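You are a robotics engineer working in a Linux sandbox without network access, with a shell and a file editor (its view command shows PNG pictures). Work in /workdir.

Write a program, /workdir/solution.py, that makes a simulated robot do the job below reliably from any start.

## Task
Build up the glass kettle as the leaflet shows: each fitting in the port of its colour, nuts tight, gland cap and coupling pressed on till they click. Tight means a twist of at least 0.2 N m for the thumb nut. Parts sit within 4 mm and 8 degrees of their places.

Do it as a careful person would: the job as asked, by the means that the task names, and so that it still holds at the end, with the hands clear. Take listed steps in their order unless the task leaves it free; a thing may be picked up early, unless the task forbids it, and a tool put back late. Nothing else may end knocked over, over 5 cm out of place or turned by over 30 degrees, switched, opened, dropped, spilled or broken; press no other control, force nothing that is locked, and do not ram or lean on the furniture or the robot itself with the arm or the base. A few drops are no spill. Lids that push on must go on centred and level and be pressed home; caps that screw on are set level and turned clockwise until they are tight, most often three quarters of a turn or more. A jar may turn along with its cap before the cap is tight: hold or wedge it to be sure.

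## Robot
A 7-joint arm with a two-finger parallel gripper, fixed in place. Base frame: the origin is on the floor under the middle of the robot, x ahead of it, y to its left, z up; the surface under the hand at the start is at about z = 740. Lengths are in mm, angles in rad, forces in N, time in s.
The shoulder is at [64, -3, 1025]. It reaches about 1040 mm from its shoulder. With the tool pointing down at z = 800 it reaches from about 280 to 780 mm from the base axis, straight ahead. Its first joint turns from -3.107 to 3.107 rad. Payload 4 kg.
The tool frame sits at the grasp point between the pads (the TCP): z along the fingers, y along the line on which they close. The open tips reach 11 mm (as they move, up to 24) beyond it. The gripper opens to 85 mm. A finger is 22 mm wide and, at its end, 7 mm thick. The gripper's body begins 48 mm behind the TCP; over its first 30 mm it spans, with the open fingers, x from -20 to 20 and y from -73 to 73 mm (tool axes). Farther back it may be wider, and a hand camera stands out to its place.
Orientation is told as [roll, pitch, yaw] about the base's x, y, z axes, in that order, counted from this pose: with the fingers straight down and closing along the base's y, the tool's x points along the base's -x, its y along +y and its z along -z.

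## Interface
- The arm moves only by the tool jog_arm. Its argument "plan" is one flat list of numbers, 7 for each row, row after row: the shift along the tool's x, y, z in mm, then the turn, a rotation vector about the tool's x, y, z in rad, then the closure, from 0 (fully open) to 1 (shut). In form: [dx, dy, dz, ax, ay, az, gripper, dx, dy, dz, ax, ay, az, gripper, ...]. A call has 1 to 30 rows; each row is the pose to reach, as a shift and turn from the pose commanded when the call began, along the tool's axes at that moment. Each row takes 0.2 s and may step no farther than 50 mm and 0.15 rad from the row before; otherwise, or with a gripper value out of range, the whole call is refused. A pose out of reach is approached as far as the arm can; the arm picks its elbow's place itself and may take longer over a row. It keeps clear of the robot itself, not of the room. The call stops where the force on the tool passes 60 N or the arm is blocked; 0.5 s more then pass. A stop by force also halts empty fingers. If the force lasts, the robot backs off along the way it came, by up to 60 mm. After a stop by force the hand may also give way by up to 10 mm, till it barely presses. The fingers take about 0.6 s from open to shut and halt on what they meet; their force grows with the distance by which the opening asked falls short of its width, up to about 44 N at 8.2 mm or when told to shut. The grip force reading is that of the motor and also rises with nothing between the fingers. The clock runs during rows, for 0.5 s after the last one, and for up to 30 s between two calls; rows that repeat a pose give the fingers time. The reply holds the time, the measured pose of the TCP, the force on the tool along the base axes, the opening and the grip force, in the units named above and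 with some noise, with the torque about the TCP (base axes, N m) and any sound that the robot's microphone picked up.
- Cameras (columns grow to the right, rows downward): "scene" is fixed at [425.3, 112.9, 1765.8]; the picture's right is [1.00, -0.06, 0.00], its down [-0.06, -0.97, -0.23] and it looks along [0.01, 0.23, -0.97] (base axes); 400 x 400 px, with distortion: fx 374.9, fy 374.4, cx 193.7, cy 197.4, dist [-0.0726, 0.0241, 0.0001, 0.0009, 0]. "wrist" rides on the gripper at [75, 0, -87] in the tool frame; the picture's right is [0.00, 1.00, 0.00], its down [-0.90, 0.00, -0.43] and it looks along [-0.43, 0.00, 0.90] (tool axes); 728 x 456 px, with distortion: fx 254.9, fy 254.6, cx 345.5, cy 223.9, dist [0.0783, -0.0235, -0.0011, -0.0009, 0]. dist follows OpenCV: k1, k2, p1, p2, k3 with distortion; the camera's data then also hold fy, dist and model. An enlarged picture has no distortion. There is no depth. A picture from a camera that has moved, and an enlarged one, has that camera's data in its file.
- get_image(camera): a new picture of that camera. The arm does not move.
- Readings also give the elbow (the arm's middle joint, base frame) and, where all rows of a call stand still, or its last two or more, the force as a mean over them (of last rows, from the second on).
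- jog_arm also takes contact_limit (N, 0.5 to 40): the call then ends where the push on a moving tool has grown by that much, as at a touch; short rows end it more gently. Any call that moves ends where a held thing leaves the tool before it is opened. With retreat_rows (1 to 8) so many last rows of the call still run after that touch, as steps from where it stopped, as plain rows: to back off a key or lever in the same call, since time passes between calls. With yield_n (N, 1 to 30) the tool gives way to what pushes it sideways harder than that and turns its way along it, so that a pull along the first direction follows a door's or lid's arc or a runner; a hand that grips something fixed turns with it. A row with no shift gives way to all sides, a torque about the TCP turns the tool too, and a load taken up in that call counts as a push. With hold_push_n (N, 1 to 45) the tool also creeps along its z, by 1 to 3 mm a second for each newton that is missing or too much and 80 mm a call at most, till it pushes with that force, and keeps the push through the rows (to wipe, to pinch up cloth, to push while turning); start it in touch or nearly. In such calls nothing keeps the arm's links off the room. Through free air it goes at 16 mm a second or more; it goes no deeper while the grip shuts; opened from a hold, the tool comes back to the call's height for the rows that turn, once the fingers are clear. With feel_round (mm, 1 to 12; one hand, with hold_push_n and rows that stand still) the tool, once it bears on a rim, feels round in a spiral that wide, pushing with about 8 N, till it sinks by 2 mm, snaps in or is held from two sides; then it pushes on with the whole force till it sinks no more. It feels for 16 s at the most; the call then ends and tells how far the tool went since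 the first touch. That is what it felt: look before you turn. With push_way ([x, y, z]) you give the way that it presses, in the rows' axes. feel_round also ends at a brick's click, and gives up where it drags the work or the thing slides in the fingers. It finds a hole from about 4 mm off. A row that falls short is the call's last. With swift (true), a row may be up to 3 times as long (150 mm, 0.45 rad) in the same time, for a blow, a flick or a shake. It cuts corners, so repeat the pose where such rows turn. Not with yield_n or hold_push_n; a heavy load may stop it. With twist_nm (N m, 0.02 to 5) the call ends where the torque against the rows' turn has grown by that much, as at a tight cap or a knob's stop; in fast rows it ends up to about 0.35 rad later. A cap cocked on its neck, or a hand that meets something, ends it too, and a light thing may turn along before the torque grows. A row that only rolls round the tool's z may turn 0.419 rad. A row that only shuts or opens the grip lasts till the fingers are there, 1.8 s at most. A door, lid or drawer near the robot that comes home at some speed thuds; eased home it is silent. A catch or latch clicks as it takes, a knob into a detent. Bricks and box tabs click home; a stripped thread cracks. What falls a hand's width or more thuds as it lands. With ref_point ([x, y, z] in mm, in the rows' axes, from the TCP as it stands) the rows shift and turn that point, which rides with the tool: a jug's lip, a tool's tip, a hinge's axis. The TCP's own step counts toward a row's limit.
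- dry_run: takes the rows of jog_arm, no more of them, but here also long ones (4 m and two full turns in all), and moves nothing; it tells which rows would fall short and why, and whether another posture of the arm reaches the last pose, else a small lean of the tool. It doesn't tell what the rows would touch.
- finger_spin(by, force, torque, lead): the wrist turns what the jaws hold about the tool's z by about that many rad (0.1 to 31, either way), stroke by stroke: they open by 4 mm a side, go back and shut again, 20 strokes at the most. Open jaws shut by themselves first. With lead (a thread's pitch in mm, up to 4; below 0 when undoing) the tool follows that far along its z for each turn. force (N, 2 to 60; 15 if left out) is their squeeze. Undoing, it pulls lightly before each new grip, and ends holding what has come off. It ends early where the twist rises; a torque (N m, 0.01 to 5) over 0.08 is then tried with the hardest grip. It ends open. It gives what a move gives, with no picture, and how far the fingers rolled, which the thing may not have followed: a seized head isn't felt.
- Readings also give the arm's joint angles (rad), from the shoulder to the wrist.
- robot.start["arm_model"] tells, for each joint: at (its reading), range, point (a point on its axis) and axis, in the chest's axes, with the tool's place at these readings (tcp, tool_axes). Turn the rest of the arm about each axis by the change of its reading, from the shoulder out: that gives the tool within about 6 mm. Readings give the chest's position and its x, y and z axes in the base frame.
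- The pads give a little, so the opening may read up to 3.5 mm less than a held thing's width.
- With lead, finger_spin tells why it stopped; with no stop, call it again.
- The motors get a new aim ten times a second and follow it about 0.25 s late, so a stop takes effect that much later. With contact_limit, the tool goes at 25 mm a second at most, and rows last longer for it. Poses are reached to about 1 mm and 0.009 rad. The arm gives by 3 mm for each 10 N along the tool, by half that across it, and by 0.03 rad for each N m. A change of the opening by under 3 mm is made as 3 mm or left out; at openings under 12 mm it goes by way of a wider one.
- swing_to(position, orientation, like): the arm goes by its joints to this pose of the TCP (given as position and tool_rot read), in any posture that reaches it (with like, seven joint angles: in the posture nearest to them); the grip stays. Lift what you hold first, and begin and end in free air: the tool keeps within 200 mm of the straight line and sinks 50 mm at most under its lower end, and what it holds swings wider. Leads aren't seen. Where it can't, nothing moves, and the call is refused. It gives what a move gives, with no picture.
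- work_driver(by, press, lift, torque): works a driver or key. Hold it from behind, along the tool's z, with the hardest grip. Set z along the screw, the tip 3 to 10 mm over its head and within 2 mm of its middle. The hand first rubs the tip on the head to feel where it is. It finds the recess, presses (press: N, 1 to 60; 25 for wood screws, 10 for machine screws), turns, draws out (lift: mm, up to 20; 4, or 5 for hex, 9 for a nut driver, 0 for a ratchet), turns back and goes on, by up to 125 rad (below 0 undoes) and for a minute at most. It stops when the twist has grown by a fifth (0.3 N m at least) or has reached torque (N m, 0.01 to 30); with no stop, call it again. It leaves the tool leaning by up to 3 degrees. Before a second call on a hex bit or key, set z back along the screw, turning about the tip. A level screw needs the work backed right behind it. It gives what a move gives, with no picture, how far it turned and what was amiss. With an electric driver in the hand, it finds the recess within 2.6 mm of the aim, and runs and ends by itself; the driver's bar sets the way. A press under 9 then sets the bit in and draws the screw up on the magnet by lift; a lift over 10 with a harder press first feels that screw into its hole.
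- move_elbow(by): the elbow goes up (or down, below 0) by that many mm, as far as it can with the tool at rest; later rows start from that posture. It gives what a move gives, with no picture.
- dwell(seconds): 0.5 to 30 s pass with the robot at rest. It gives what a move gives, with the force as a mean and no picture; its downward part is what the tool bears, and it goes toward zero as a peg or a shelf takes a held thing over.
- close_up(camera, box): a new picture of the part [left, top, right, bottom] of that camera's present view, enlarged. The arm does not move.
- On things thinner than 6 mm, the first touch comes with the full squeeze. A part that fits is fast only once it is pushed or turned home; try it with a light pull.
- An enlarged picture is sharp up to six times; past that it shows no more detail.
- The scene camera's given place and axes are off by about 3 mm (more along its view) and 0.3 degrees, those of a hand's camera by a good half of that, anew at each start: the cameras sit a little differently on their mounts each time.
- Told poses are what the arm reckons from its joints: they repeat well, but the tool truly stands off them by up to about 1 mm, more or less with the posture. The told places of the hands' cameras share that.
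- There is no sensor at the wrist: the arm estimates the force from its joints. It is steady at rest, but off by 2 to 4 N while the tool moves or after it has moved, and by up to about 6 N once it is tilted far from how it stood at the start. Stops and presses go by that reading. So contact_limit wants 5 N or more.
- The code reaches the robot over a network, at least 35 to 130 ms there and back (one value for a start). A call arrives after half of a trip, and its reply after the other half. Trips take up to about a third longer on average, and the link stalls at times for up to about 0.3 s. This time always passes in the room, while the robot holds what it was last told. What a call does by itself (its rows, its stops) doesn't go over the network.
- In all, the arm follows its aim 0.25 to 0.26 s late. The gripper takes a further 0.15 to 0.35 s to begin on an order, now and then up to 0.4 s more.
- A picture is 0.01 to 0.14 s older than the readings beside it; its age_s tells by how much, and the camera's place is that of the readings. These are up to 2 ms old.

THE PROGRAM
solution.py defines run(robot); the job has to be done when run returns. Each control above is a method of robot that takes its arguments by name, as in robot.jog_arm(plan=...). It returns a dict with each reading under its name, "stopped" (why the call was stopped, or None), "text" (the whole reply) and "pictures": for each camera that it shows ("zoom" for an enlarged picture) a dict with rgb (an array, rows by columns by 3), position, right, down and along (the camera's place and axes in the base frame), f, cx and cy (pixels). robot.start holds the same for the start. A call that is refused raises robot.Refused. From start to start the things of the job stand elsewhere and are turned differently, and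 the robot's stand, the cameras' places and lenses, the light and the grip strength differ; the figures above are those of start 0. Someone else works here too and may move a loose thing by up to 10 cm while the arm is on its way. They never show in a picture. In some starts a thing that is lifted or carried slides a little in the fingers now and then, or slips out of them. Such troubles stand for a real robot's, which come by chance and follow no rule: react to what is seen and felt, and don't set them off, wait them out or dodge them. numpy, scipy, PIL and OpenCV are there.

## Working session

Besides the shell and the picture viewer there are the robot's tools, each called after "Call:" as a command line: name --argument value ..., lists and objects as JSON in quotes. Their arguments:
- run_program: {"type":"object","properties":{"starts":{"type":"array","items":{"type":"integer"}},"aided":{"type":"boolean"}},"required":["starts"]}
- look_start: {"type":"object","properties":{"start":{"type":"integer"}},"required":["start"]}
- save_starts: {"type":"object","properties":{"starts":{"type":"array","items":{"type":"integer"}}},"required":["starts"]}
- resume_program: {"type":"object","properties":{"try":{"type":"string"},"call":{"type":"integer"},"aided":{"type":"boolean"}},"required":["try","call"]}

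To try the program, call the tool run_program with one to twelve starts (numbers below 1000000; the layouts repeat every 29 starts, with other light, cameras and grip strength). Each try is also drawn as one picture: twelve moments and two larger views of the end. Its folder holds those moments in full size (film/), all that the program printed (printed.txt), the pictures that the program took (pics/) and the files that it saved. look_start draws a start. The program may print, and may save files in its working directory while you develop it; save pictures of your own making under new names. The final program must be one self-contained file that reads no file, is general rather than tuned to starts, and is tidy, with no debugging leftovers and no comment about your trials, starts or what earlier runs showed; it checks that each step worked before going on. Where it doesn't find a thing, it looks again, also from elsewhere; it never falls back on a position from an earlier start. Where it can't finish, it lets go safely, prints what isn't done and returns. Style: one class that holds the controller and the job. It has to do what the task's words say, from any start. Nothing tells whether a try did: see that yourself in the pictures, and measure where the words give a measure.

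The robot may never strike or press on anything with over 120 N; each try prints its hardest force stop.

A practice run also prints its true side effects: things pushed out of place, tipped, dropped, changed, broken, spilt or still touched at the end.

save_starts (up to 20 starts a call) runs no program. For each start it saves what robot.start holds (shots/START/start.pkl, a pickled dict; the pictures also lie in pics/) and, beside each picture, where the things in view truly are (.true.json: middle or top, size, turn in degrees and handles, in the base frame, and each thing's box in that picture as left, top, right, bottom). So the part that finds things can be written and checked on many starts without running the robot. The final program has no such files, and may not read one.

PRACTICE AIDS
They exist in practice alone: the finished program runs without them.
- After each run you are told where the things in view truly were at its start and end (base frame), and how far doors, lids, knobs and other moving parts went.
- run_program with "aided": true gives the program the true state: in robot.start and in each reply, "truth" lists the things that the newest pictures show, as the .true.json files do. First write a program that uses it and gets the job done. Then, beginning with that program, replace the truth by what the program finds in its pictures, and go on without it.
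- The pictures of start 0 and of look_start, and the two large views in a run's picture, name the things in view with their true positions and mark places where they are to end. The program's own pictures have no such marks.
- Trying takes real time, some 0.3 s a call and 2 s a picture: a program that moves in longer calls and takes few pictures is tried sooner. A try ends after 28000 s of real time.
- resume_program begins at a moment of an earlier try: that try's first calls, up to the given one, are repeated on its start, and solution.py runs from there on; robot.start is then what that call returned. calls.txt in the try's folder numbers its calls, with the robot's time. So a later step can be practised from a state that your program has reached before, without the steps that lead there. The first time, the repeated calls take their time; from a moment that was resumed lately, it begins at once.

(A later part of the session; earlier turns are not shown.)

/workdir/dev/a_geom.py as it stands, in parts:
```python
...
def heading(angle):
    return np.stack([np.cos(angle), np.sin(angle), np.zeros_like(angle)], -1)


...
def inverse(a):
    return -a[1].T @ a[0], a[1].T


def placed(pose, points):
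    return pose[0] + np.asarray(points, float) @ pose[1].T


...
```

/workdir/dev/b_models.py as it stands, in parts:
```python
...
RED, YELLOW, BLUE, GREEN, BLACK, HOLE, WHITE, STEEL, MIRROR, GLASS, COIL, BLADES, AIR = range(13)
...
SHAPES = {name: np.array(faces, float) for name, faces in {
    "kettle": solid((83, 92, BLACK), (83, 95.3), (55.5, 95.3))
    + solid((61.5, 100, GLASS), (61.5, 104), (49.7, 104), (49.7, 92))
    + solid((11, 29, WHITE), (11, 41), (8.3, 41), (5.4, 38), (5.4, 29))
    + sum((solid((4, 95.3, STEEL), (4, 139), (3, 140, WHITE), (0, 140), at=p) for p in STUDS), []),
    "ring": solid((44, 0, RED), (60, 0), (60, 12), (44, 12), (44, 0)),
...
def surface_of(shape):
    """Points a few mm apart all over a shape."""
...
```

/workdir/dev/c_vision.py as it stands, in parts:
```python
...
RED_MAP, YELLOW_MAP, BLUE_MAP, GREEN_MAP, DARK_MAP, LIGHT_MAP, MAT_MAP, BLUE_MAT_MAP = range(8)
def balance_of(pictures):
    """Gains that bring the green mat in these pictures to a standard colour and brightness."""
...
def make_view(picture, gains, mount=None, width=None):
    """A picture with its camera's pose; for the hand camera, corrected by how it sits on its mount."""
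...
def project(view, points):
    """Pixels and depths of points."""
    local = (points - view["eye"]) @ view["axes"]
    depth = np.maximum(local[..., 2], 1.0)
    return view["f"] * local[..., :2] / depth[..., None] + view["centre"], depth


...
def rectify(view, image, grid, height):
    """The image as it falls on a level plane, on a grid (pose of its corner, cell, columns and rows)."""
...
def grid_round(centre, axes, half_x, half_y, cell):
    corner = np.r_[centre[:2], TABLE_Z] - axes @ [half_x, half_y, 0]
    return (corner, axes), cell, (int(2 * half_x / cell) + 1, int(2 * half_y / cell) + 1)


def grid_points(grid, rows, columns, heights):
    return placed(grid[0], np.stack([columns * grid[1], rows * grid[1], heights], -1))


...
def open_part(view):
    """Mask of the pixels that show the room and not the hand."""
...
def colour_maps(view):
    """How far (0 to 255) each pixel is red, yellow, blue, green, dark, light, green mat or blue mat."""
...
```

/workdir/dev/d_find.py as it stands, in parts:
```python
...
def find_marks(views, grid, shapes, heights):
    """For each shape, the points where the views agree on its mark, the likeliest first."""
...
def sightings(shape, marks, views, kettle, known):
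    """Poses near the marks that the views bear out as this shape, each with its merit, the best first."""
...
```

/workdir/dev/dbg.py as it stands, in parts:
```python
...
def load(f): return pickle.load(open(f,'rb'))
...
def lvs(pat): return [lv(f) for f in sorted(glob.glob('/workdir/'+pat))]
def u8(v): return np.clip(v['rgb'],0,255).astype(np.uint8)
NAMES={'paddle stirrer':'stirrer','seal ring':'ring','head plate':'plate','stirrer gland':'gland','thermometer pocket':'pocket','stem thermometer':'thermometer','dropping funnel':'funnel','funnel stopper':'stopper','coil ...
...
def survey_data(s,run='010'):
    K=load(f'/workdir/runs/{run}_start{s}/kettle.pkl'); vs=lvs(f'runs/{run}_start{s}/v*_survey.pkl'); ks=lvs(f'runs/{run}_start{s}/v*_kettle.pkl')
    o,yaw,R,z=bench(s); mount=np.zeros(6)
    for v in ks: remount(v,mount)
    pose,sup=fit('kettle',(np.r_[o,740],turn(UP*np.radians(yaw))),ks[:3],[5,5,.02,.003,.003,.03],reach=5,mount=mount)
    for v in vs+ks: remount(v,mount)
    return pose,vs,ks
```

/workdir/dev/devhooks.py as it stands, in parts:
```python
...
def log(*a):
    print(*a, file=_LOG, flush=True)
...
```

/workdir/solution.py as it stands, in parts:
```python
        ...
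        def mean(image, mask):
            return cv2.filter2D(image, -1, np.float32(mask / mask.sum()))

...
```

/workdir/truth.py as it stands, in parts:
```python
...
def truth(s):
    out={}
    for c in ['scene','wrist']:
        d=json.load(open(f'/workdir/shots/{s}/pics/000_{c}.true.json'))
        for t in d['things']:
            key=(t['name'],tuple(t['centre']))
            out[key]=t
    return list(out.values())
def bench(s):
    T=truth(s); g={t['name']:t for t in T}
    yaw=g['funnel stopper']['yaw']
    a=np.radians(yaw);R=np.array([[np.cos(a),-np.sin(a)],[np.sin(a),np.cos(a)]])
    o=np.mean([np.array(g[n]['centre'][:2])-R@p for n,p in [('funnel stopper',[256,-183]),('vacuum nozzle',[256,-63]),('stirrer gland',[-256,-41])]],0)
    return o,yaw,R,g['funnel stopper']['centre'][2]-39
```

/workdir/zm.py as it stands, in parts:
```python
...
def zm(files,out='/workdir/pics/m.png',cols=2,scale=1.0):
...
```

View /workdir/start0/pics/000_scene.png

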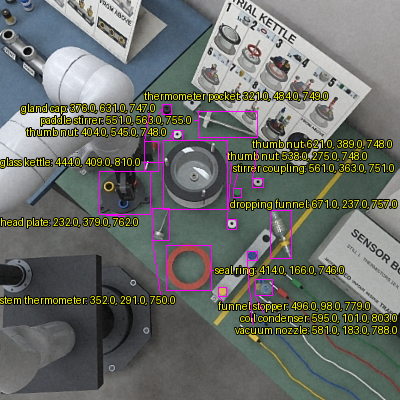

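```bash
cd /workdir && cat truth.py zm.py && ls runs runs/010_start0 shots/0 shots/0/pics && python3 -c "
from truth import *
for t in truth(0): print(t)
print(bench(0))
" && cat runs/010_start0/log.txt | head -30
```

```text
import json,pickle,numpy as np
def truth(s):
    out={}
    for c in ['scene','wrist']:
        d=json.load(open(f'/workdir/shots/{s}/pics/000_{c}.true.json'))
        for t in d['things']:
            key=(t['name'],tuple(t['centre']))
            out[key]=t
    return list(out.values())
def bench(s):
    T=truth(s); g={t['name']:t for t in T}
    yaw=g['funnel stopper']['yaw']
    a=np.radians(yaw);R=np.array([[np.cos(a),-np.sin(a)],[np.sin(a),np.cos(a)]])
    o=np.mean([np.array(g[n]['centre'][:2])-R@p for n,p in [('funnel stopper',[256,-183]),('vacuum nozzle',[256,-63]),('stirrer gland',[-256,-41])]],0)
    return o,yaw,R,g['funnel stopper']['centre'][2]-39
import sys,pickle,numpy as np,cv2
def zm(files,out='/workdir/pics/m.png',cols=2,scale=1.0):
    ims=[]
    for f in files:
        z=pickle.load(open(f,'rb')) if isinstance(f,str) else dict(rgb=f)
        im=np.ascontiguousarray(z['rgb'][...,::-1])
        if scale!=1: im=cv2.resize(im,None,fx=scale,fy=scale,interpolation=cv2.INTER_AREA if scale<1 else cv2.INTER_CUBIC)
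        if isinstance(f,str): cv2.putText(im,f.split('/')[-1][:-4],(4,14),0,.5,(0,255,255),1)
        ims.append(im)
    w=max(i.shape[1] for i in ims);h=max(i.shape[0] for i in ims);rows=(len(ims)+cols-1)//cols
    W=np.zeros((h*rows,w*min(cols,len(ims)),3),np.uint8)
    for k,im in enumerate(ims): W[(k//cols)*h:(k//cols)*h+im.shape[0],(k%cols)*w:(k%cols)*w+im.shape[1]]=im
    cv2.imwrite(out,W)
if __name__=='__main__': zm(sys.argv[4:],sys.argv[1],int(sys.argv[2]),float(sys.argv[3]))
runs:
003_start0
004_start0
005_start0
006_start0
007_start0
007_start1
007_start2
008_start0
009_start0
010_start0
010_start13
010_start17
010_start19
010_start2
010_start21
010_start22
010_start27
010_start3
010_start4
010_start8
010_start9

runs/010_start0:
calls.txt
film
film.png
kettle.pkl
log.txt
pics
printed.txt
solution.py
v003_kettle.pkl
v006_kettle.pkl
v010_kettle.pkl
v013_kettle.pkl
v016_kettle.pkl
v019_kettle.pkl
v022_survey.pkl
v024_survey.pkl
v026_survey.pkl
v029_survey.pkl
v032_survey.pkl
v035_survey.pkl
v037_survey.pkl
v039_survey.pkl
v041_survey.pkl
v043_survey.pkl
v045_survey.pkl
v047_survey.pkl

shots/0:
pics
start.pkl

shots/0/pics:
000_scene.json
000_scene.png
000_scene.true.json
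000_wrist.json
000_wrist.png
000_wrist.true.json
{'name': 'paddle stirrer', 'centre': [551.0, 563.0, 755.0], 'size': [51.0, 51.0, 180.0], 'yaw': 75.0, 'tilt': 96, 'foot_top_z': [709.0, 800.0], 'box': [432, 247, 495, 316]}
{'name': 'seal ring', 'centre': [414.0, 166.0, 746.0], 'size': [120.0, 120.0, 12.0], 'yaw': -135.0, 'tilt': 0, 'foot_top_z': [740.0, 752.0], 'box': [200, 181, 275, 248]}
{'name': 'head plate', 'centre': [232.0, 379.0, 762.0], 'size': [147.0, 144.0, 44.0], 'yaw': 129.0, 'tilt': 0, 'foot_top_z': [740.0, 784.0], 'box': [328, 43, 433, 161]}
{'name': 'stirrer gland', 'centre': [234.0, 561.0, 817.0], 'size': [26.0, 26.0, 46.0], 'yaw': -45.0, 'tilt': 0, 'foot_top_z': [794.0, 840.0], 'box': [521, 80, 557, 109]}
{'name': 'thermometer pocket', 'centre': [321.0, 484.0, 749.0], 'size': [24.0, 24.0, 84.0], 'yaw': 158.0, 'tilt': 84, 'foot_top_z': [730.0, 768.0], 'box': [407, 149, 464, 180]}
{'name': 'stem thermometer', 'centre': [352.0, 291.0, 750.0], 'size': [34.0, 34.0, 90.0], 'yaw': -25.0, 'tilt': 79, 'foot_top_z': [720.0, 780.0], 'box': [279, 163, 336, 191]}
{'name': 'dropping funnel', 'centre': [671.0, 237.0, 757.0], 'size': [34.0, 34.0, 129.0], 'yaw': -165.0, 'tilt': 87, 'foot_top_z': [737.0, 777.0], 'box': [263, 319, 324, 339]}
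{'name': 'funnel stopper', 'centre': [496.0, 98.0, 779.0], 'size': [22.0, 22.0, 30.0], 'yaw': -45.0, 'tilt': 0, 'foot_top_z': [764.0, 794.0], 'box': [188, 262, 207, 278]}
{'name': 'coil condenser', 'centre': [595.0, 101.0, 803.0], 'size': [32.0, 39.0, 126.0], 'yaw': -172.0, 'tilt': 0, 'foot_top_z': [740.0, 866.0]}
{'name': 'vacuum nozzle', 'centre': [581.0, 183.0, 788.0], 'size': [22.0, 22.0, 49.0], 'yaw': -45.0, 'tilt': 0, 'foot_top_z': [764.0, 813.0], 'box': [249, 301, 264, 321]}
{'name': 'gland cap', 'centre': [376.0, 631.0, 747.0], 'size': [26.0, 26.0, 14.0], 'yaw': -59.0, 'tilt': 0, 'foot_top_z': [740.0, 754.0], 'box': [509, 186, 532, 204]}
{'name': 'stirrer coupling', 'centre': [561.0, 363.0, 751.0], 'size': [22.0, 22.0, 22.0], 'yaw': -20.0, 'tilt': 0, 'foot_top_z': [740.0, 762.0]}
{'name': 'thumb nut', 'centre': [538.0, 275.0, 748.0], 'size': [26.0, 26.0, 17.0], 'yaw': 6.0, 'tilt': 0, 'foot_top_z': [740.0, 757.0], 'box': [300, 270, 315, 284]}
{'name': 'thumb nut', 'centre': [621.0, 389.0, 748.0], 'size': [26.0, 26.0, 17.0], 'yaw': -8.0, 'tilt': 0, 'foot_top_z': [740.0, 757.0], 'box': [359, 303, 372, 317]}
{'name': 'thumb nut', 'centre': [404.0, 545.0, 748.0], 'size': [26.0, 26.0, 17.0], 'yaw': 23.0, 'tilt': 0, 'foot_top_z': [740.0, 757.0], 'box': [454, 204, 473, 220]}
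{'name': 'glass kettle', 'centre': [444.0, 409.0, 810.0], 'size': [166.0, 166.0, 140.0], 'yaw': -45.0, 'tilt': 0, 'foot_top_z': [740.0, 880.0], 'box': [330, 186, 446, 312]}
(array([444.30677007, 408.65299406]), -45.0, array([[ 0.70710678,  0.70710678],
       [-0.70710678,  0.70710678]]), 740.0)
  #1 t5 r4 jog_a 22  p [444.0, 403.9, 1010.2] [-0.002, -0.004, -2.335] f [-0.4, 0.2, 0.1] [-0.14, -0.1, 0.07] w 85.2 0.0 q [ 1.05  0.65  0.49  1.1  -0.29  1.46  0.19]  
dq [ 0.24  0.02  0.49  0.01 -0.29  0.03  0.19] err [ 0.  -0.1  0.2] [-1.51  4.21 -4.19]
  #2 t6 r4 move_ 0 {'by': 100.0} p [444.0, 403.9, 1010.4] [0.0, -0.002, -2.333] f [0.2, -0.2, -0.8] [-0.08, 0.08, 0.12] w 85.2 0.1 q [ 0.96  0.63  0.3   1.1  -0.18  1.44  0.12]  {'out of reach, approached as far as the arm can': 'row 1'}
dq [ 0.15  0.01  0.3   0.   -0.18  0.01  0.12] err [ 0.  -0.1  0.4]
  #3 pic [184, 81, 507, 283]
first [441.1  408.19 740.98] [ 0.   -0.   -0.79] 0.7282461834388576 1.7094216346740723
  #4 t12 r10 jog_a 19  p [441.1, 408.5, 1011.0] [-0.002, 0.002, 1.957] f [-0.7, 0.3, 0.3] [-0.32, -0.14, -0.01] w 85.2 0.0 q [ 1.17  0.69  0.73  1.1  -0.44  1.49 -1.71]  
dq [ 0.35  0.06  0.73  0.02 -0.44  0.07  0.3 ] err [-0.    0.31  0.02] [-1.11 -2.6   4.63]
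  #5 t14 r12 move_ 0 {'by': 100.0} p [440.9, 408.4, 1010.6] [-0.002, 0.002, 1.958] f [-0.3, -0.6, -1.1] [-0.15, -0.07, 0.0] w 85.2 0.0 q [ 1.    0.64  0.36  1.1  -0.21  1.44 -1.86]  {'out of reach, approached as far as the arm can': 'row 1'}
dq [ 0.18  0.01  0.36  0.01 -0.21  0.01  0.15] err [-0.2   0.21 -0.38]
  #6 pic [184, 81, 507, 284]
  #7 t20 r17 jog_a 30  p [440.9, 408.0, 1009.9] [0.0, 0.002, -0.892] f [-0.9, -0.3, -0.6] [-0.12, -0.15, -0.07] w 85.2 0.1 q [ 0.61  0.67 -0.43  1.08  0.26  1.45  1.26]  
  #8 t22 r18 jog_a 6  p [441.3, 407.6, 1010.9] [0.002, 0.002, -0.333] f [-0.1, -0.2, -0.2] [-0.14, -0.05, -0.07] w 85.2 0.0 q [ 0.55  0.69 -0.56  1.07  0.35  1.46  1.77]  
dq [-0.27  0.06 -0.56 -0.01  0.35  0.04 -0.23] err [ 0.2  -0.59 -0.08] [ 2.54  1.24 -2.19]
  #9 t23 r19 move_ 0 {'by': 100.0} p [441.3, 407.6, 1011.1] [0.002, 0.0, -0.333] f [-0.3, -0.1, -0.1] [-0.11, -0.11, -0.16] w 85.2 0.1 q [ 0.61  0.67 -0.44  1.08  0.27  1.45  1.81]  {'out of reach, approached as far as the arm can': 'row 1'}
dq [-0.21  0.04 -0.44 -0.01  0.27  0.02 -0.18] err [ 0.2  -0.59  0.12]
  #10 pic [184, 81, 507, 283]
  #11 t25 r20 jog_a 5  p [390.7, 417.7, 1008.4] [0.07, -0.339, -0.419] f [-0.4, -0.2, -0.7] [0.01, -0.06, -0.13] w 85.2 0.0 q [ 0.89  0.51 -0.33  1.39  0.53  1.24  1.4 ]  
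dq [-0.2   0.03 -0.33 -0.01  0.17  0.06 -0.13] err [-0.36  0.45  0.32] [ 2.45  1.79 -2.82]
  #12 t26 r21 move_ 0 {'by': 100.0} p [390.9, 417.8, 1008.2] [0.068, -0.338, -0.419] f [-0.4, -0.1, -0.8] [0.0, -0.04, -0.14] w 85.2 0.0 q [ 0.89  0.51 -0.33  1.39  0.53  1.24  1.4 ]  {'out of reach, approached as far as the arm can': 'row 1'}
dq [-0.2   0.03 -0.33 -0.01  0.16  0.06 -0.13] err [-0.16  0.55  0.12]
  #13 pic [184, 72, 506, 274]
  #14 t28 r23 jog_a 8  p [438.1, 318.9, 1017.8] [0.504, -0.366, -0.19] f [-0.3, 0.3, -0.8] [-0.04, -0.01, -0.16] w 85.2 0.1 q [ 0.08  0.18 -0.64  2.    0.09  0.39  2.3 ]  
dq [-0.56  0.05 -0.64 -0.02  0.34 -0.01 -0.31] err [-0.03  0.19  0.46] [-1.7  -1.63  4.05]
  #15 t29 r24 move_ 0 {'by': 100.0} p [438.3, 318.5, 1017.7] [0.504, -0.366, -0.19] f [-1.4, 0.0, -0.7] [-0.04, -0.15, -0.21] w 85.2 0.1 q [ 0.07  0.18 -0.64  2.    0.09  0.39  2.3 ]  {'out of reach, approached as far as the arm can': 'row 1'}
dq [-0.56  0.05 -0.64 -0.02  0.34 -0.01 -0.31] err [ 0.17 -0.21  0.36]
  #16 pic [170, 0, 521, 220]
  #17 t33 r27 jog_a 17  p [466.4, 248.4, 954.3] [-0.262, 0.534, -1.707] f [0.6, -0.4, -0.5] [-0.03, 0.26, 0.12] w 85.2 0.1 q [-0.05  0.56 -0.36  1.63 -0.45  1.08  1.48]  
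dq [-0.24  0.03 -0.36 -0.01  0.18 -0.09 -0.16] err [-0.56  0.22 -0.02] [ 2.5   0.47 -1.12]
  #18 t35 r28 move_ 0 {'by': 100.0} p [467.0, 249.1, 954.2] [-0.26, 0.534, -1.707] f [-0.2, -1.7, -0.5] [0.07, 0.07, 0.03] w 85.2 0.0 q [ 0.1   0.54 -0.12  1.63 -0.58  1.14  1.59]  {'out of reach, approached as far as the arm can': 'row 1'}
```

```bash
cd /workdir && ls runs/006_start0 | tr '\n' ' '; ls pics | tr '\n' ' '; cat > /tmp/a.py <<'E'
exec(open('/workdir/dev/dbg.py').read())
vs=lvs('runs/010_start0/v*_survey.pkl')
zm([u8(v) for v in vs],cols=3,scale=0.7)
E
python3 /tmp/a.py
```

```text
calls.txt film film.png log.txt pics printed.txt solution.py z001_kettle.pkl z002_bush.pkl z003_kettle_side.pkl z004_plate.pkl z005_plate_side.pkl z006_stirrer.pkl z007_paddle.pkl z008_pocket.pkl z009_thermo.pkl z010_funnel.pkl z011_cond_side.pkl z012_cond_top.pkl z013_nozzle_side.pkl z014_stopper_side.pkl z015_nut_side.pkl z016_gland_side.pkl z017_cap_side.pkl z018_gland_top.pkl z019_cap_top.pkl z020_nut_top.pkl z021_leaflet.pkl z022_leaf.pkl z023_leaf.pkl z024_leaf.pkl z025_leaf.pkl z026_leaf.pkl z027_leaf.pkl m.png m2.png m3.png m4.png scenes0.png scenes1.png scenes2.png 
```

View /workdir/pics/m.png

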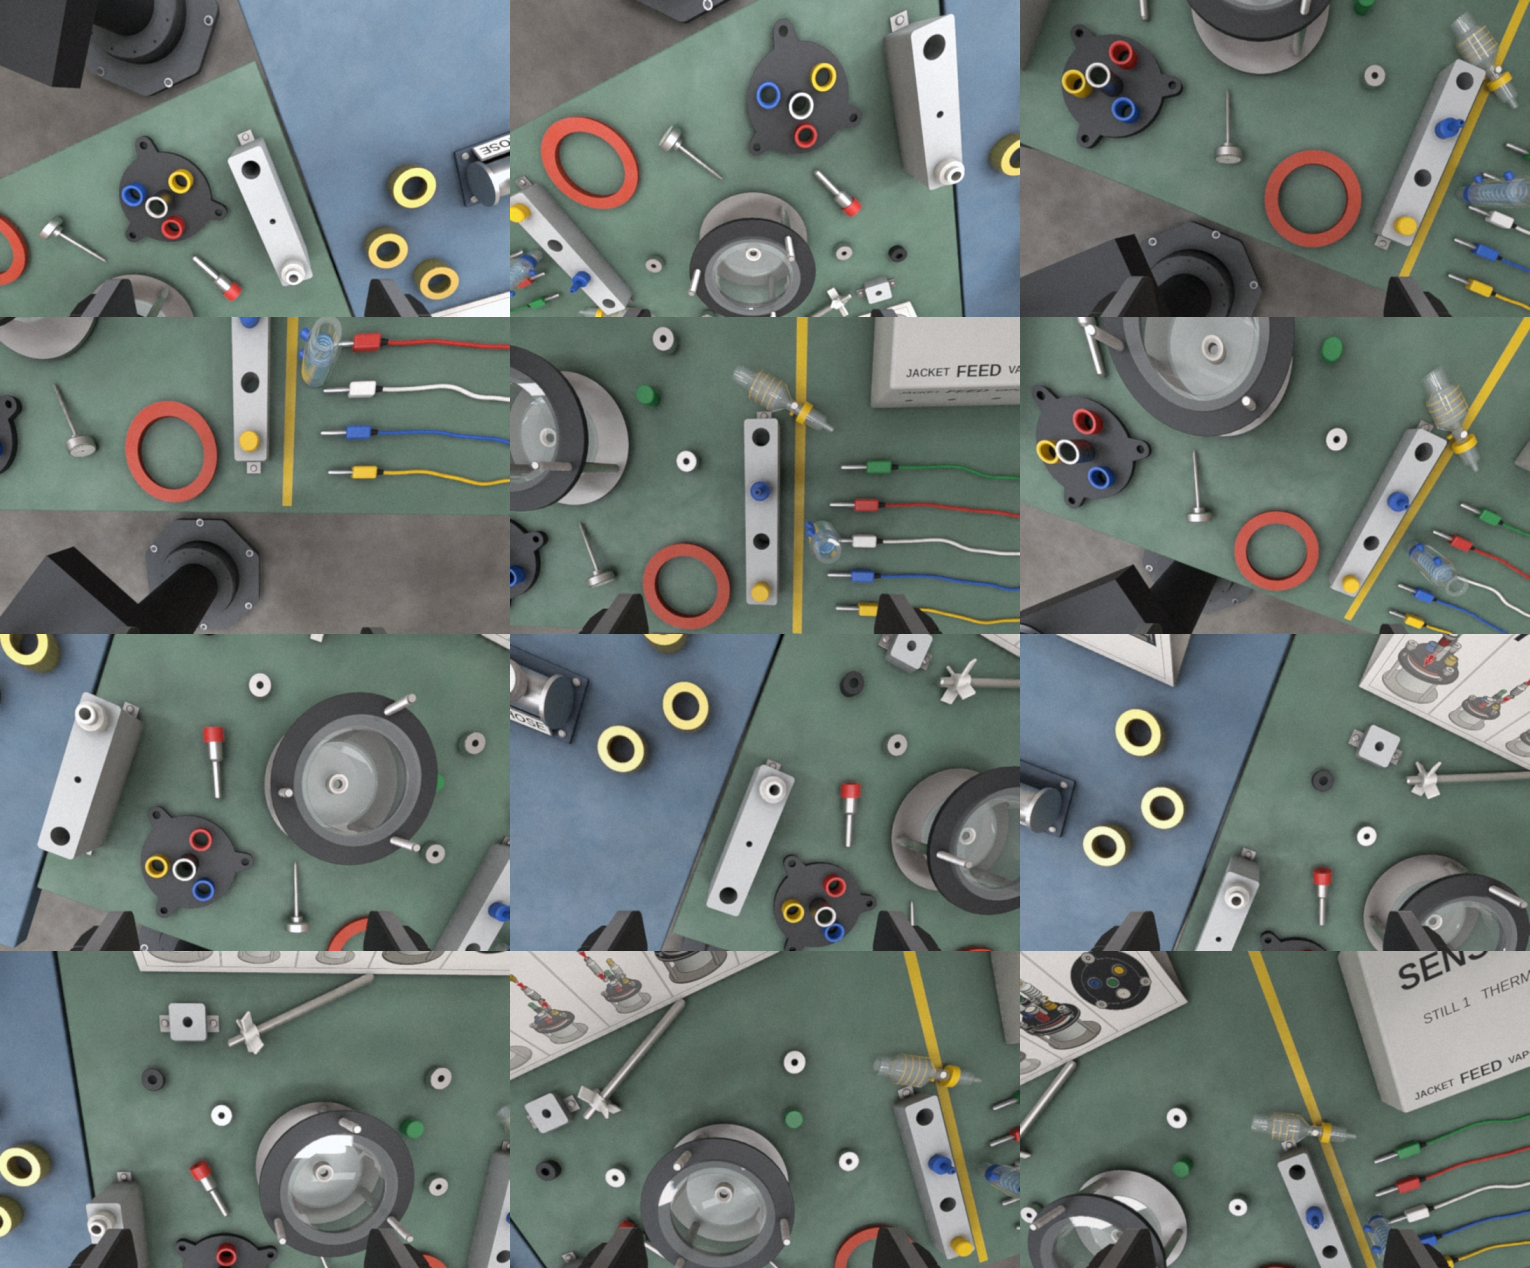

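```bash
cd /workdir && python3 zm.py pics/m.png 2 0.9 runs/006_start0/z02[2-7]*.pkl
```

```text
(no output)
```

View /workdir/pics/m.png

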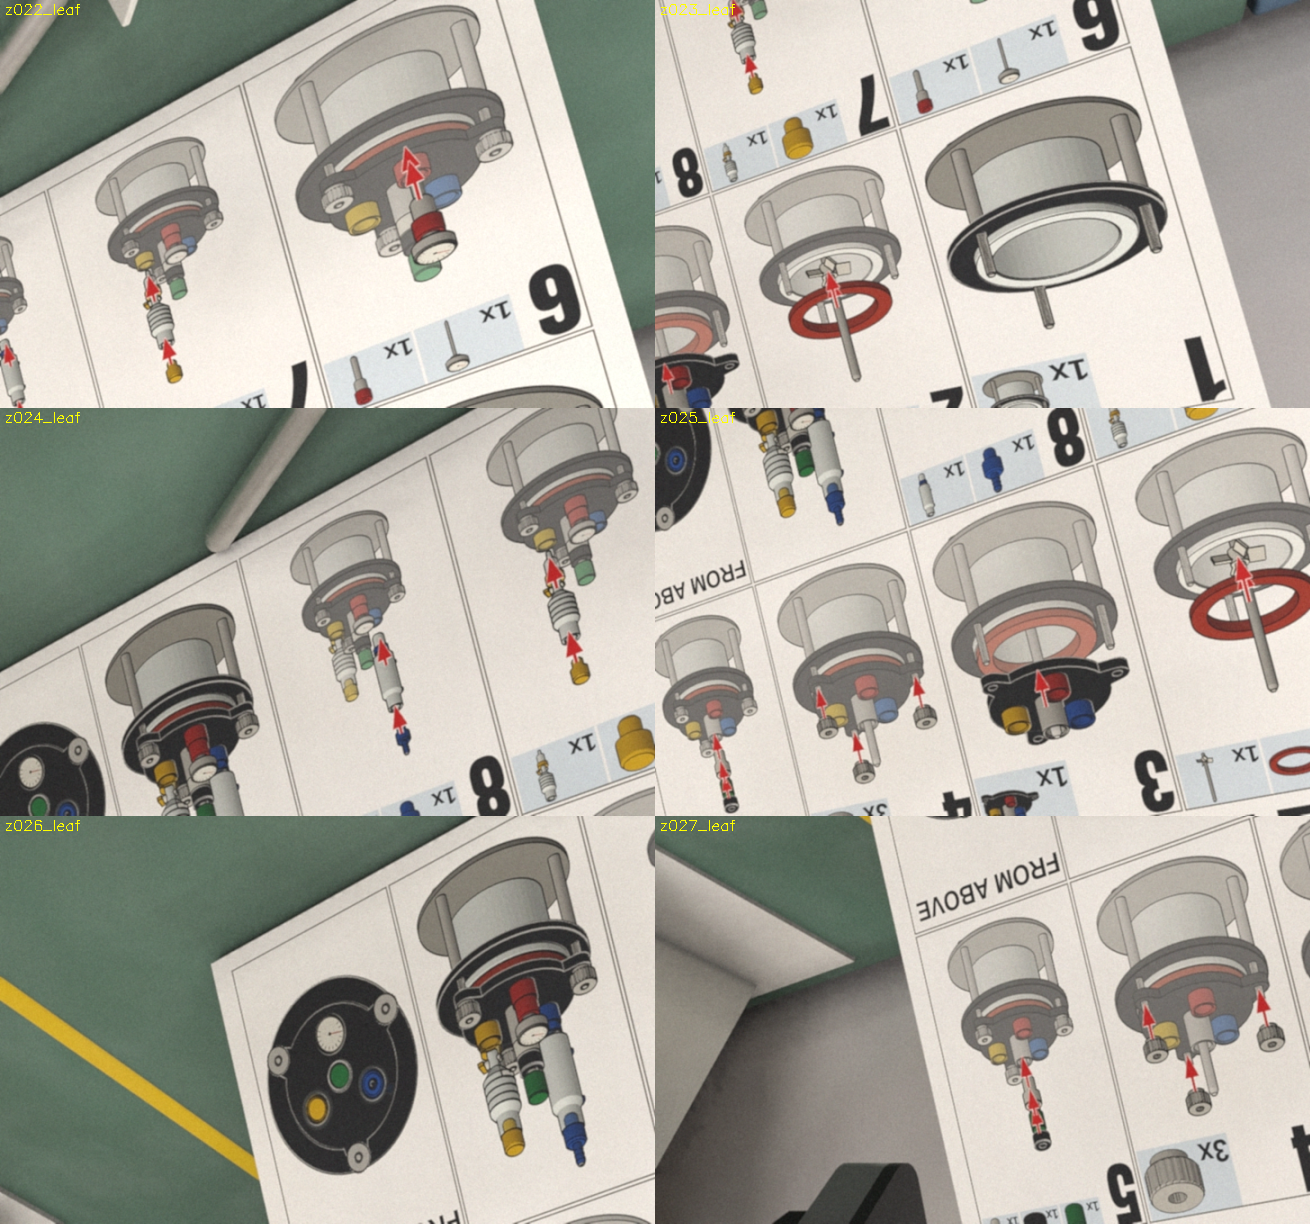

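```bash
cd /workdir && cat > dev/e_scenery.py <<'E'
# ---------------------------------------------------------------- the other things on the bench

LEVELS = np.r_[3:60:6, 66:320:12].astype(float)
UNSEEN_HEIGHT = 150.0


def silhouettes(view, parts, margin=3.0):
    """Mask of the pixels that these parts cover."""
    mask = np.zeros(view["rgb"].shape[:2], np.uint8)
    circle = heading(np.arange(24) * np.pi / 12)
    for shape, pose in parts:
        faces = SHAPES[shape].copy()
        if shape == "kettle":
            faces = np.vstack([faces, (0, 0, 83, 0, 83, 95, GLASS)])
        faces[:, [2, 4]] += margin + 5 * (shape in ("funnel", "condenser"))
        for x, y, r0, h0, r1, h1, _ in faces:
            rims = np.vstack([[x, y, h0 - margin] + r0 * circle, [x, y, h1 + margin] + r1 * circle])
            pixels = np.clip(project(view, placed(pose, rims))[0], -2e4, 2e4)
            cv2.fillConvexPoly(mask, cv2.convexHull(pixels.astype(np.int32)), 1)
    return mask


def height_map(views, grid, parts):
    """How high things other than the known parts may stand: up to where a view sees past them onto the mat."""
    evidence = []
    for view in views:
        maps = colour_maps(view)
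        mat = (maps[..., MAT_MAP].astype(int) + maps[..., BLUE_MAT_MAP] > 150).astype(np.uint8)
        known = silhouettes(view, parts)
        mat = cv2.erode(cv2.morphologyEx(mat, cv2.MORPH_CLOSE, np.ones((3, 3))), np.ones((3, 3))) * (1 - known)
        seen = open_part(view).astype(np.uint8)
        evidence.append(255 * np.dstack([mat * seen, (1 - mat) * (1 - known) * seen, seen]))
    heights = np.zeros(grid[2][::-1], np.float32)
    standing = np.ones(heights.shape, bool)
    for level in LEVELS:
        free, other, seen = sum(rectify(view, image, grid, level) / np.float32(255)
                                for view, image in zip(views, evidence)).transpose(2, 0, 1)
        if level == LEVELS[0]:
            bench = ndimage.binary_opening(free > 0.9, np.ones((5, 5)))
            bench = ndimage.maximum_filter1d(np.logical_or.accumulate(bench, 0), 101, axis=1)
            heights[seen < 0.5] = UNSEEN_HEIGHT
        standing &= (free < 0.6 + 0.1 * other) & ((other > 0.2 * seen) | (level > LEVELS[0]))
        heights[standing & (other > 0.2 * seen)] = level + 3
    return ndimage.grey_opening(heights * bench, (2, 2))


def points_of(heights, grid):
    """Points on the tops and the walls of a height map."""
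    rows, columns = np.indices(heights.shape)
    lowest = ndimage.minimum_filter(heights, 3)
    points = []
    for drop in np.arange(0, LEVELS[-1], 12):
        taken = (heights - drop > lowest) | ((heights > 0) & (drop == 0) & ((rows | columns) % 3 == 0))
        points.append(grid_points(grid, rows[taken], columns[taken], heights[taken] - drop))
    return np.vstack(points)


E
cat > dev/t6.py <<'E'
exec(open('/workdir/dev/dbg.py').read())
import os
ims=[]
for s in map(int,sys.argv[1:]):
    kp,vs,ks=survey_data(s); T=truth(s)
    f=f'/workdir/pics/known{s}.pkl'
    if not os.path.exists(f):
        grid=grid_round(placed(kp,[0,-10,0]),kp[1],420,300,2.5)
        marks=find_marks(vs,grid,list(MARKS),np.arange(6,140,6.))
        known=[('kettle',kp)]
        for n in MARKS:
            known+=[(n,x[2]) for x in sightings(n,marks[n],vs,kp,known)[:3 if n=='nut' else 1]]
        pickle.dump(known,open(f,'wb'))
    known=load(f); t=time.time()
    P=load(f'/workdir/shots/{s}/start.pkl')['pictures']
    sv=make_view(P['scene'],balance_of([P['scene']]))
    grid=grid_round(placed(kp,[0,0,0]),kp[1],600,400,3.0)
    H=height_map(vs+ks[:3],grid,known); pts=points_of(H,grid)
    print(s,time.time()-t,len(pts))
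    im=cv2.applyColorMap(np.clip(np.sqrt(H/300)*255,0,255).astype(np.uint8),cv2.COLORMAP_TURBO)[...,::-1].copy()
    im=cv2.resize(im,None,fx=2,fy=2,interpolation=0)
    for n,p in known:
        q=placed(inverse(grid[0]),placed(p,surface_of(n)))/1.5
        for x,y,_ in q: cv2.circle(im,(int(x+.5),int(y+.5)),0,(255,255,255))
    ims.append(im[::-1])
zm(ims,cols=2)
E
OMP_NUM_THREADS=1 python3 dev/t6.py 0 2 4 9
```

```text
0 0.5570352077484131 48763
2 0.5688481330871582 46049
4 0.5222375392913818 51955
9 0.5552456378936768 47663
```

View /workdir/pics/m.png

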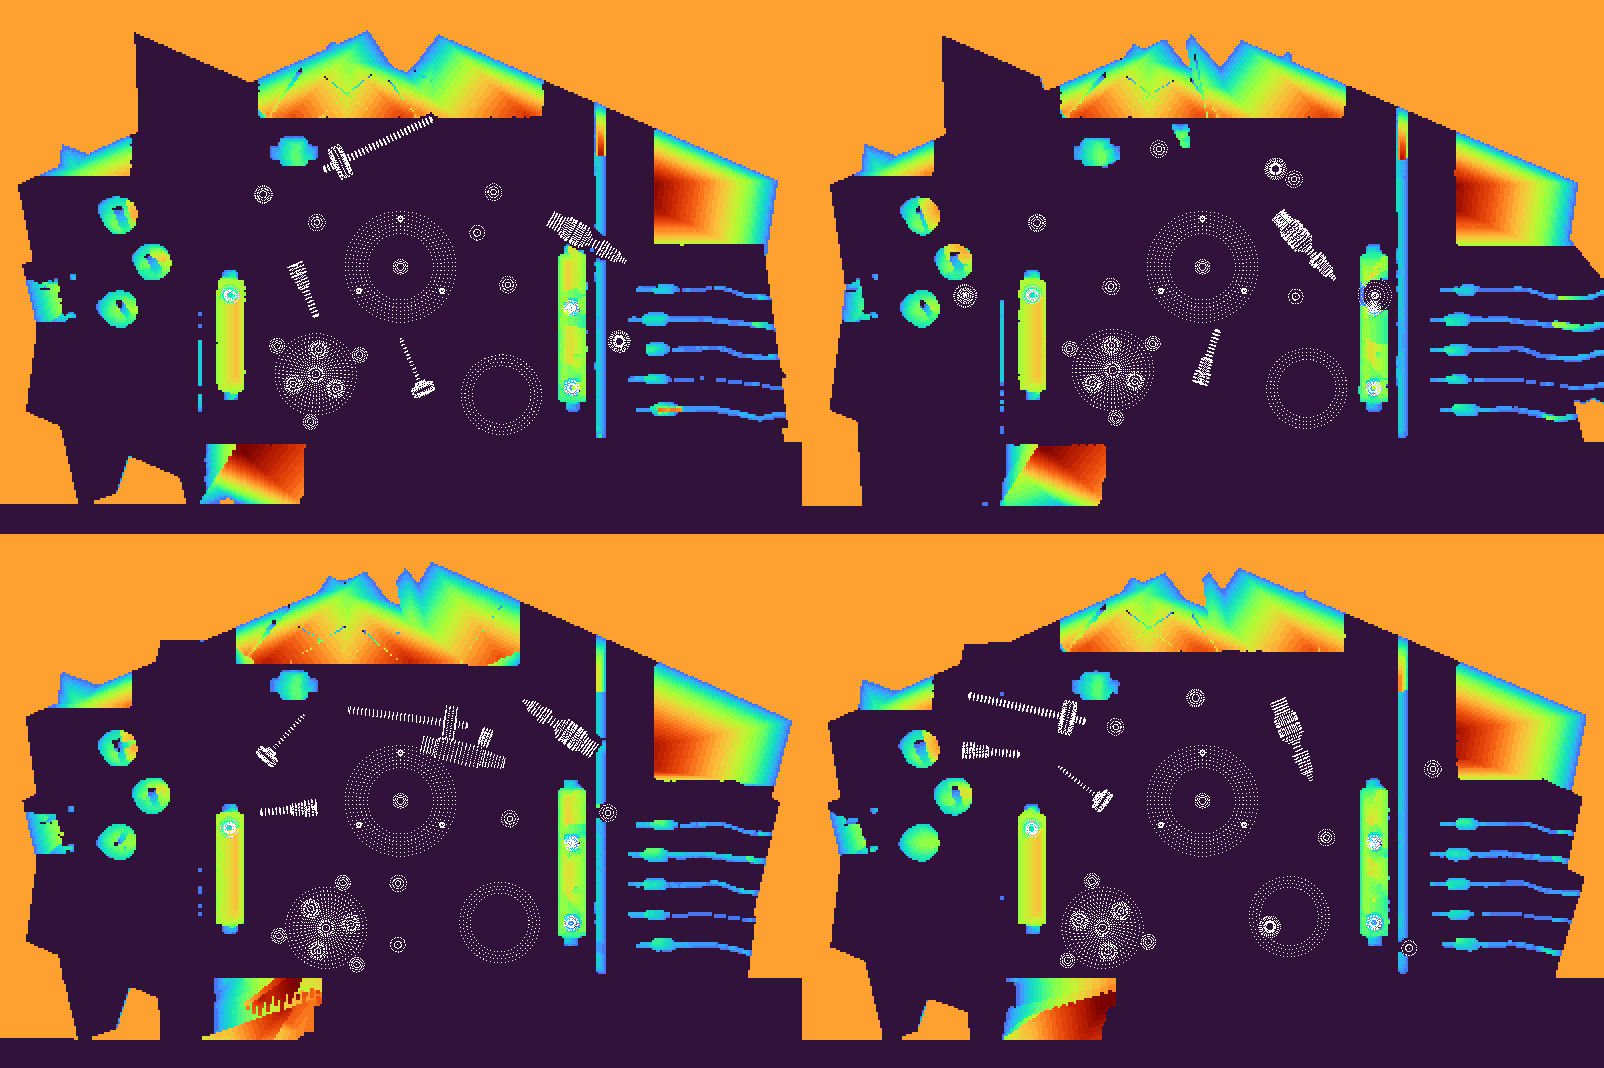

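```bash
cd /workdir && python3 - <<'E'
s=open('dev/e_scenery.py').read()
a=s.index('def height_map'); b=s.index('def points_of')
s=s[:a]+'''def height_map(views, grid, parts):
    """How high things other than the known parts stand.

    Nothing stands where a view sees past onto the mat; below that, a thing's top is where the views agree best.
    """
    evidence = []
    for view in views:
        maps = colour_maps(view)
        mat = (maps[..., MAT_MAP].astype(int) + maps[..., BLUE_MAT_MAP] > 150).astype(np.uint8)
        mat = cv2.erode(cv2.morphologyEx(mat, cv2.MORPH_CLOSE, np.ones((3, 3))), np.ones((3, 3)))
        telling = open_part(view) * (1 - silhouettes(view, parts))
        grey = cv2.GaussianBlur(np.log(view["rgb"].mean(-1) + 20), (0, 0), view["f"] / 220)
        evidence.append(np.dstack([open_part(view), telling, mat * telling, grey * telling]))
    heights = np.zeros(grid[2][::-1], np.float32)
    standing, least = np.ones(heights.shape, bool), np.full(heights.shape, np.inf)
    for level in LEVELS:
        seen, telling, mat, grey = np.stack([rectify(view, image, grid, level)
                                             for view, image in zip(views, evidence)]).transpose(3, 0, 1, 2)
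        count = telling.sum(0)
        standing &= mat.sum(0) < 0.6 + 0.1 * count
        if level == 0:
            front = ndimage.median_filter(ndimage.binary_opening(~standing, np.ones((5, 5))).argmax(0), 61)
            bench = np.arange(len(heights))[:, None] >= front
            standing &= count > 0.25 * seen.sum(0)
            heights[seen.sum(0) < 1.5] = UNSEEN_HEIGHT
        spread = np.abs(grey - telling * grey.sum(0) / (count + 1e-3)).sum(0)
        discord = ((cv2.GaussianBlur(spread, (0, 0), 4) + 0.03)
                   / (cv2.GaussianBlur(np.maximum(count - 1, 0), (0, 0), 4) + 0.1) - level / 1e4)
        better = standing & (discord < least) & (count > 1.5)
        heights[better], least[better] = level, discord[better]
    return ndimage.grey_opening(ndimage.median_filter(heights, 3) * bench, (2, 2))


'''+s[b:]
s=s.replace("LEVELS = np.r_[3:60:6, 66:320:12].astype(float)\nUNSEEN_HEIGHT = 150.0","LEVELS = np.arange(0.0, 290.0, 6.0)\nUNSEEN_HEIGHT = 280.0")
open('dev/e_scenery.py','w').write(s)
E
OMP_NUM_THREADS=1 python3 dev/t6.py 0 2 4 9
```

```text
0 2.105085611343384 51330
2 2.0786638259887695 48275
4 2.0808355808258057 49638
9 2.0558218955993652 47580
```

View /workdir/pics/m.png

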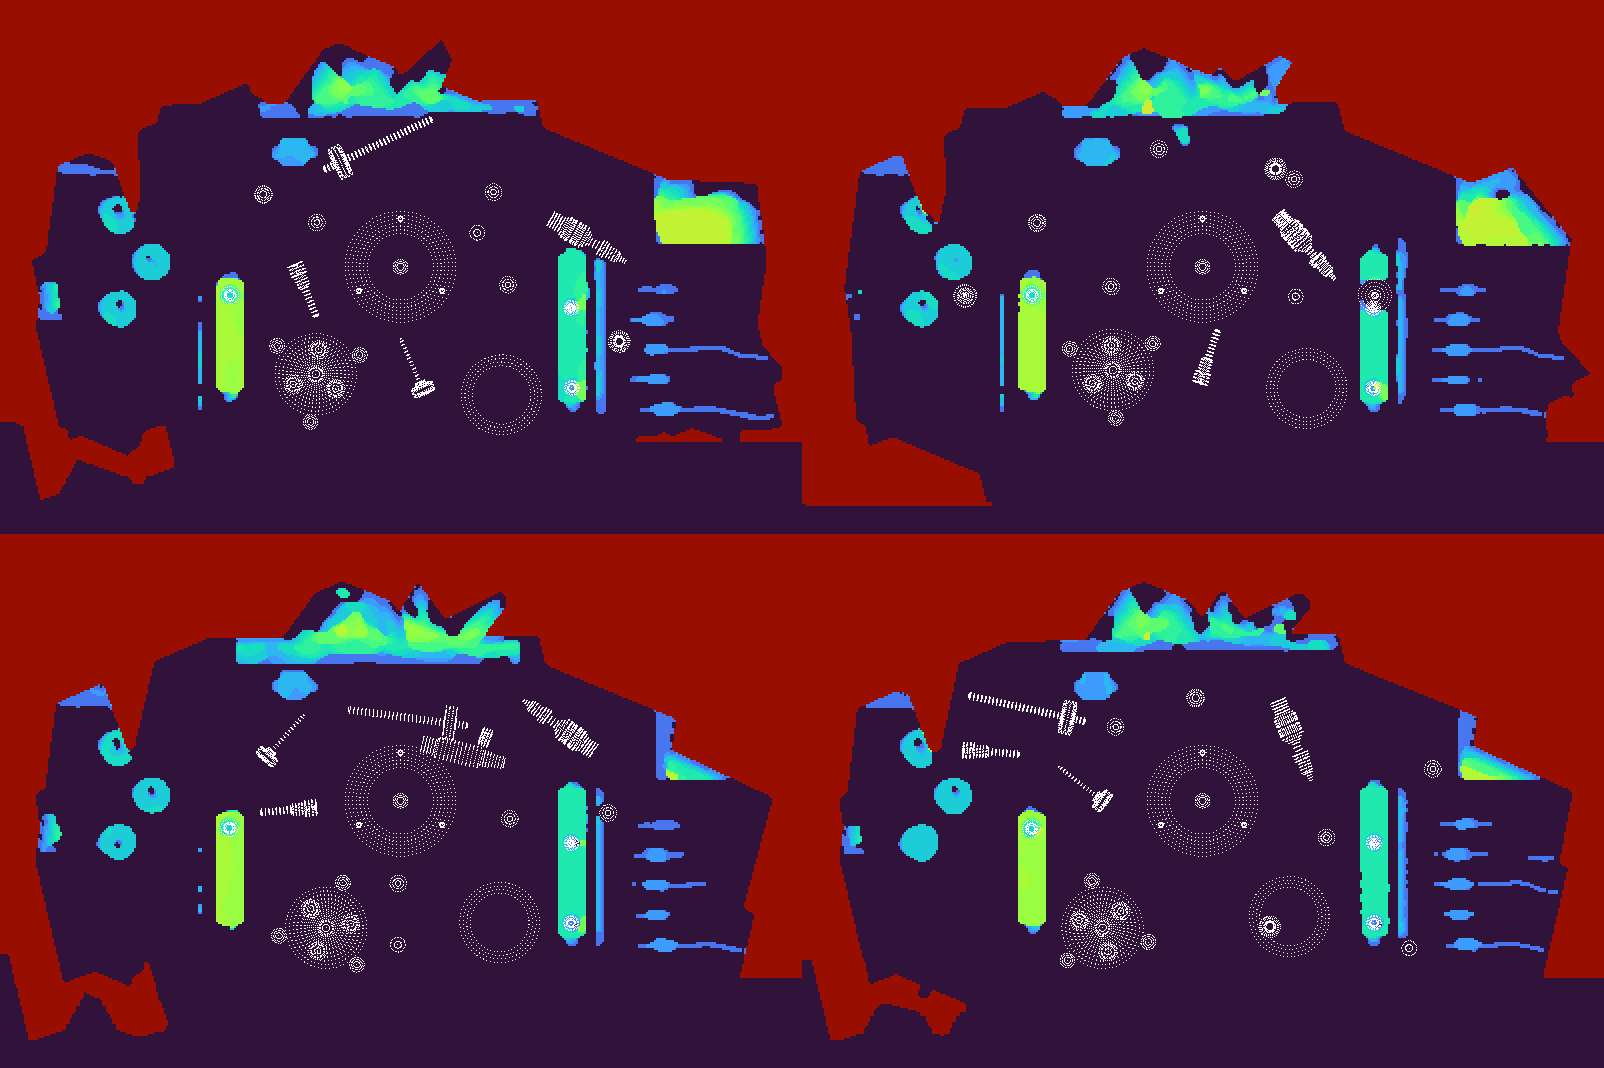

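```bash
cd /workdir && cat > /tmp/a.py <<'E'
exec(open('/workdir/dev/dbg.py').read())
import collections
D=collections.defaultdict(list)
for s in range(29):
    o,yaw,R,z=bench(s); D['z'].append(z); D['kettle'].append(np.hypot(o[0]-60,o[1]))
    for t in truth(s):
        if t['name'] in NAMES and NAMES[t['name']]!='kettle': D[NAMES[t['name']]].append((round(np.hypot(t['centre'][0]-60,t['centre'][1])),t['tilt'],s))
print(set(D.pop('z')),np.sort(D.pop('kettle')).round())
for k,v in D.items(): v.sort(); print(k,len(v),v[:3],v[-4:],dict(collections.Counter(x[1] for x in v)))
print(load('/workdir/shots/0/start.pkl')['arm_model']['range'])
E
python3 /tmp/a.py; grep -h swing runs/00[56]_start0/calls.txt | head -5; grep -h -A3 -m1 swing runs/006_start0/calls.txt
```

```text
{740.0} [449. 449. 490. 490. 490. 511. 511. 512. 512. 512. 512. 517. 527. 527. 527. 527. 537. 542. 561. 561. 567. 567. 576. 576. 576. 589. 606. 611. 616.]
stirrer 29 [(510, 96, 28), (525, 96, 18), (536, 96, 23)] [(703, 96, 27), (706, 96, 22), (735, 96, 24), (747, 96, 0)] {96: 22, 92: 3, 93: 1, 90: 1, 94: 1, 98: 1}
ring 29 [(348, 0, 2), (353, 0, 17), (353, 0, 23)] [(509, 0, 1), (690, 1, 19), (708, 0, 28), (740, 0, 14)] {0: 28, 1: 1}
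plate 29 [(272, 0, 10), (284, 0, 2), (292, 0, 28)] [(442, 0, 1), (450, 0, 23), (461, 0, 24), (483, 0, 11)] {0: 29}
gland 29 [(429, 0, 8), (429, 0, 18), (429, 0, 28)] [(587, 0, 0), (595, 0, 24), (632, 0, 11), (632, 0, 23)] {0: 29}
pocket 29 [(209, 84, 18), (268, 84, 7), (297, 84, 12)] [(615, 84, 6), (652, 84, 5), (660, 84, 16), (679, 84, 25)] {84: 25, 0: 2, 80: 1, 93: 1}
thermometer 29 [(257, 79, 8), (298, 79, 28), (334, 79, 7)] [(741, 79, 5), (742, 79, 23), (747, 79, 11), (770, 79, 17)] {79: 25, 2: 1, 180: 1, 0: 1, 80: 1}
funnel 29 [(344, 87, 5), (344, 94, 16), (356, 87, 28)] [(739, 87, 20), (747, 87, 3), (766, 87, 18), (769, 87, 4)] {87: 24, 94: 1, 90: 2, 82: 1, 92: 1}
stopper 29 [(339, 0, 23), (405, 0, 5), (405, 0, 17)] [(546, 0, 24), (560, 0, 1), (572, 0, 20), (579, 0, 15)] {0: 29}
condenser 29 [(289, 0, 10), (299, 0, 5), (372, 0, 23)] [(686, 0, 24), (695, 0, 14), (704, 0, 3), (705, 0, 1)] {0: 24, 81: 1, 38: 1, 90: 3}
nozzle 29 [(456, 0, 23), (504, 0, 2), (504, 0, 10)] [(644, 0, 24), (645, 0, 20), (653, 0, 1), (663, 0, 15)] {0: 29}
cap 29 [(272, 0, 10), (339, 0, 25), (377, 0, 22)] [(728, 0, 15), (746, 0, 3), (754, 0, 24), (778, 0, 11)] {0: 28, 1: 1}
coupling 29 [(223, 0, 10), (237, 0, 18), (258, 0, 16)] [(619, 0, 0), (640, 0, 15), (691, 0, 22), (745, 0, 3)] {0: 29}
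nut 87 [(284, 0, 25), (348, 0, 18), (350, 0, 21)] [(751, 0, 24), (790, 0, 1), (800, 0, 22), (817, 0, 15)] {0: 87}
[[-3.05433, 3.05433], [-2.19911, 2.19911], [-3.05433, 3.05433], [0.03491, 2.53073], [-3.05433, 3.05433], [-2.04204, 2.04204], [-3.05433, 3.05433]]
2 10.9 s swing_to
7 16.6 s swing_to
11 23.0 s swing_to
2 5.8 s swing_to
7 15.1 s swing_to
2 5.8 s swing_to
3 7.0 s jog_arm
4 7.0 s close_up
5 7.1 s close_up
```

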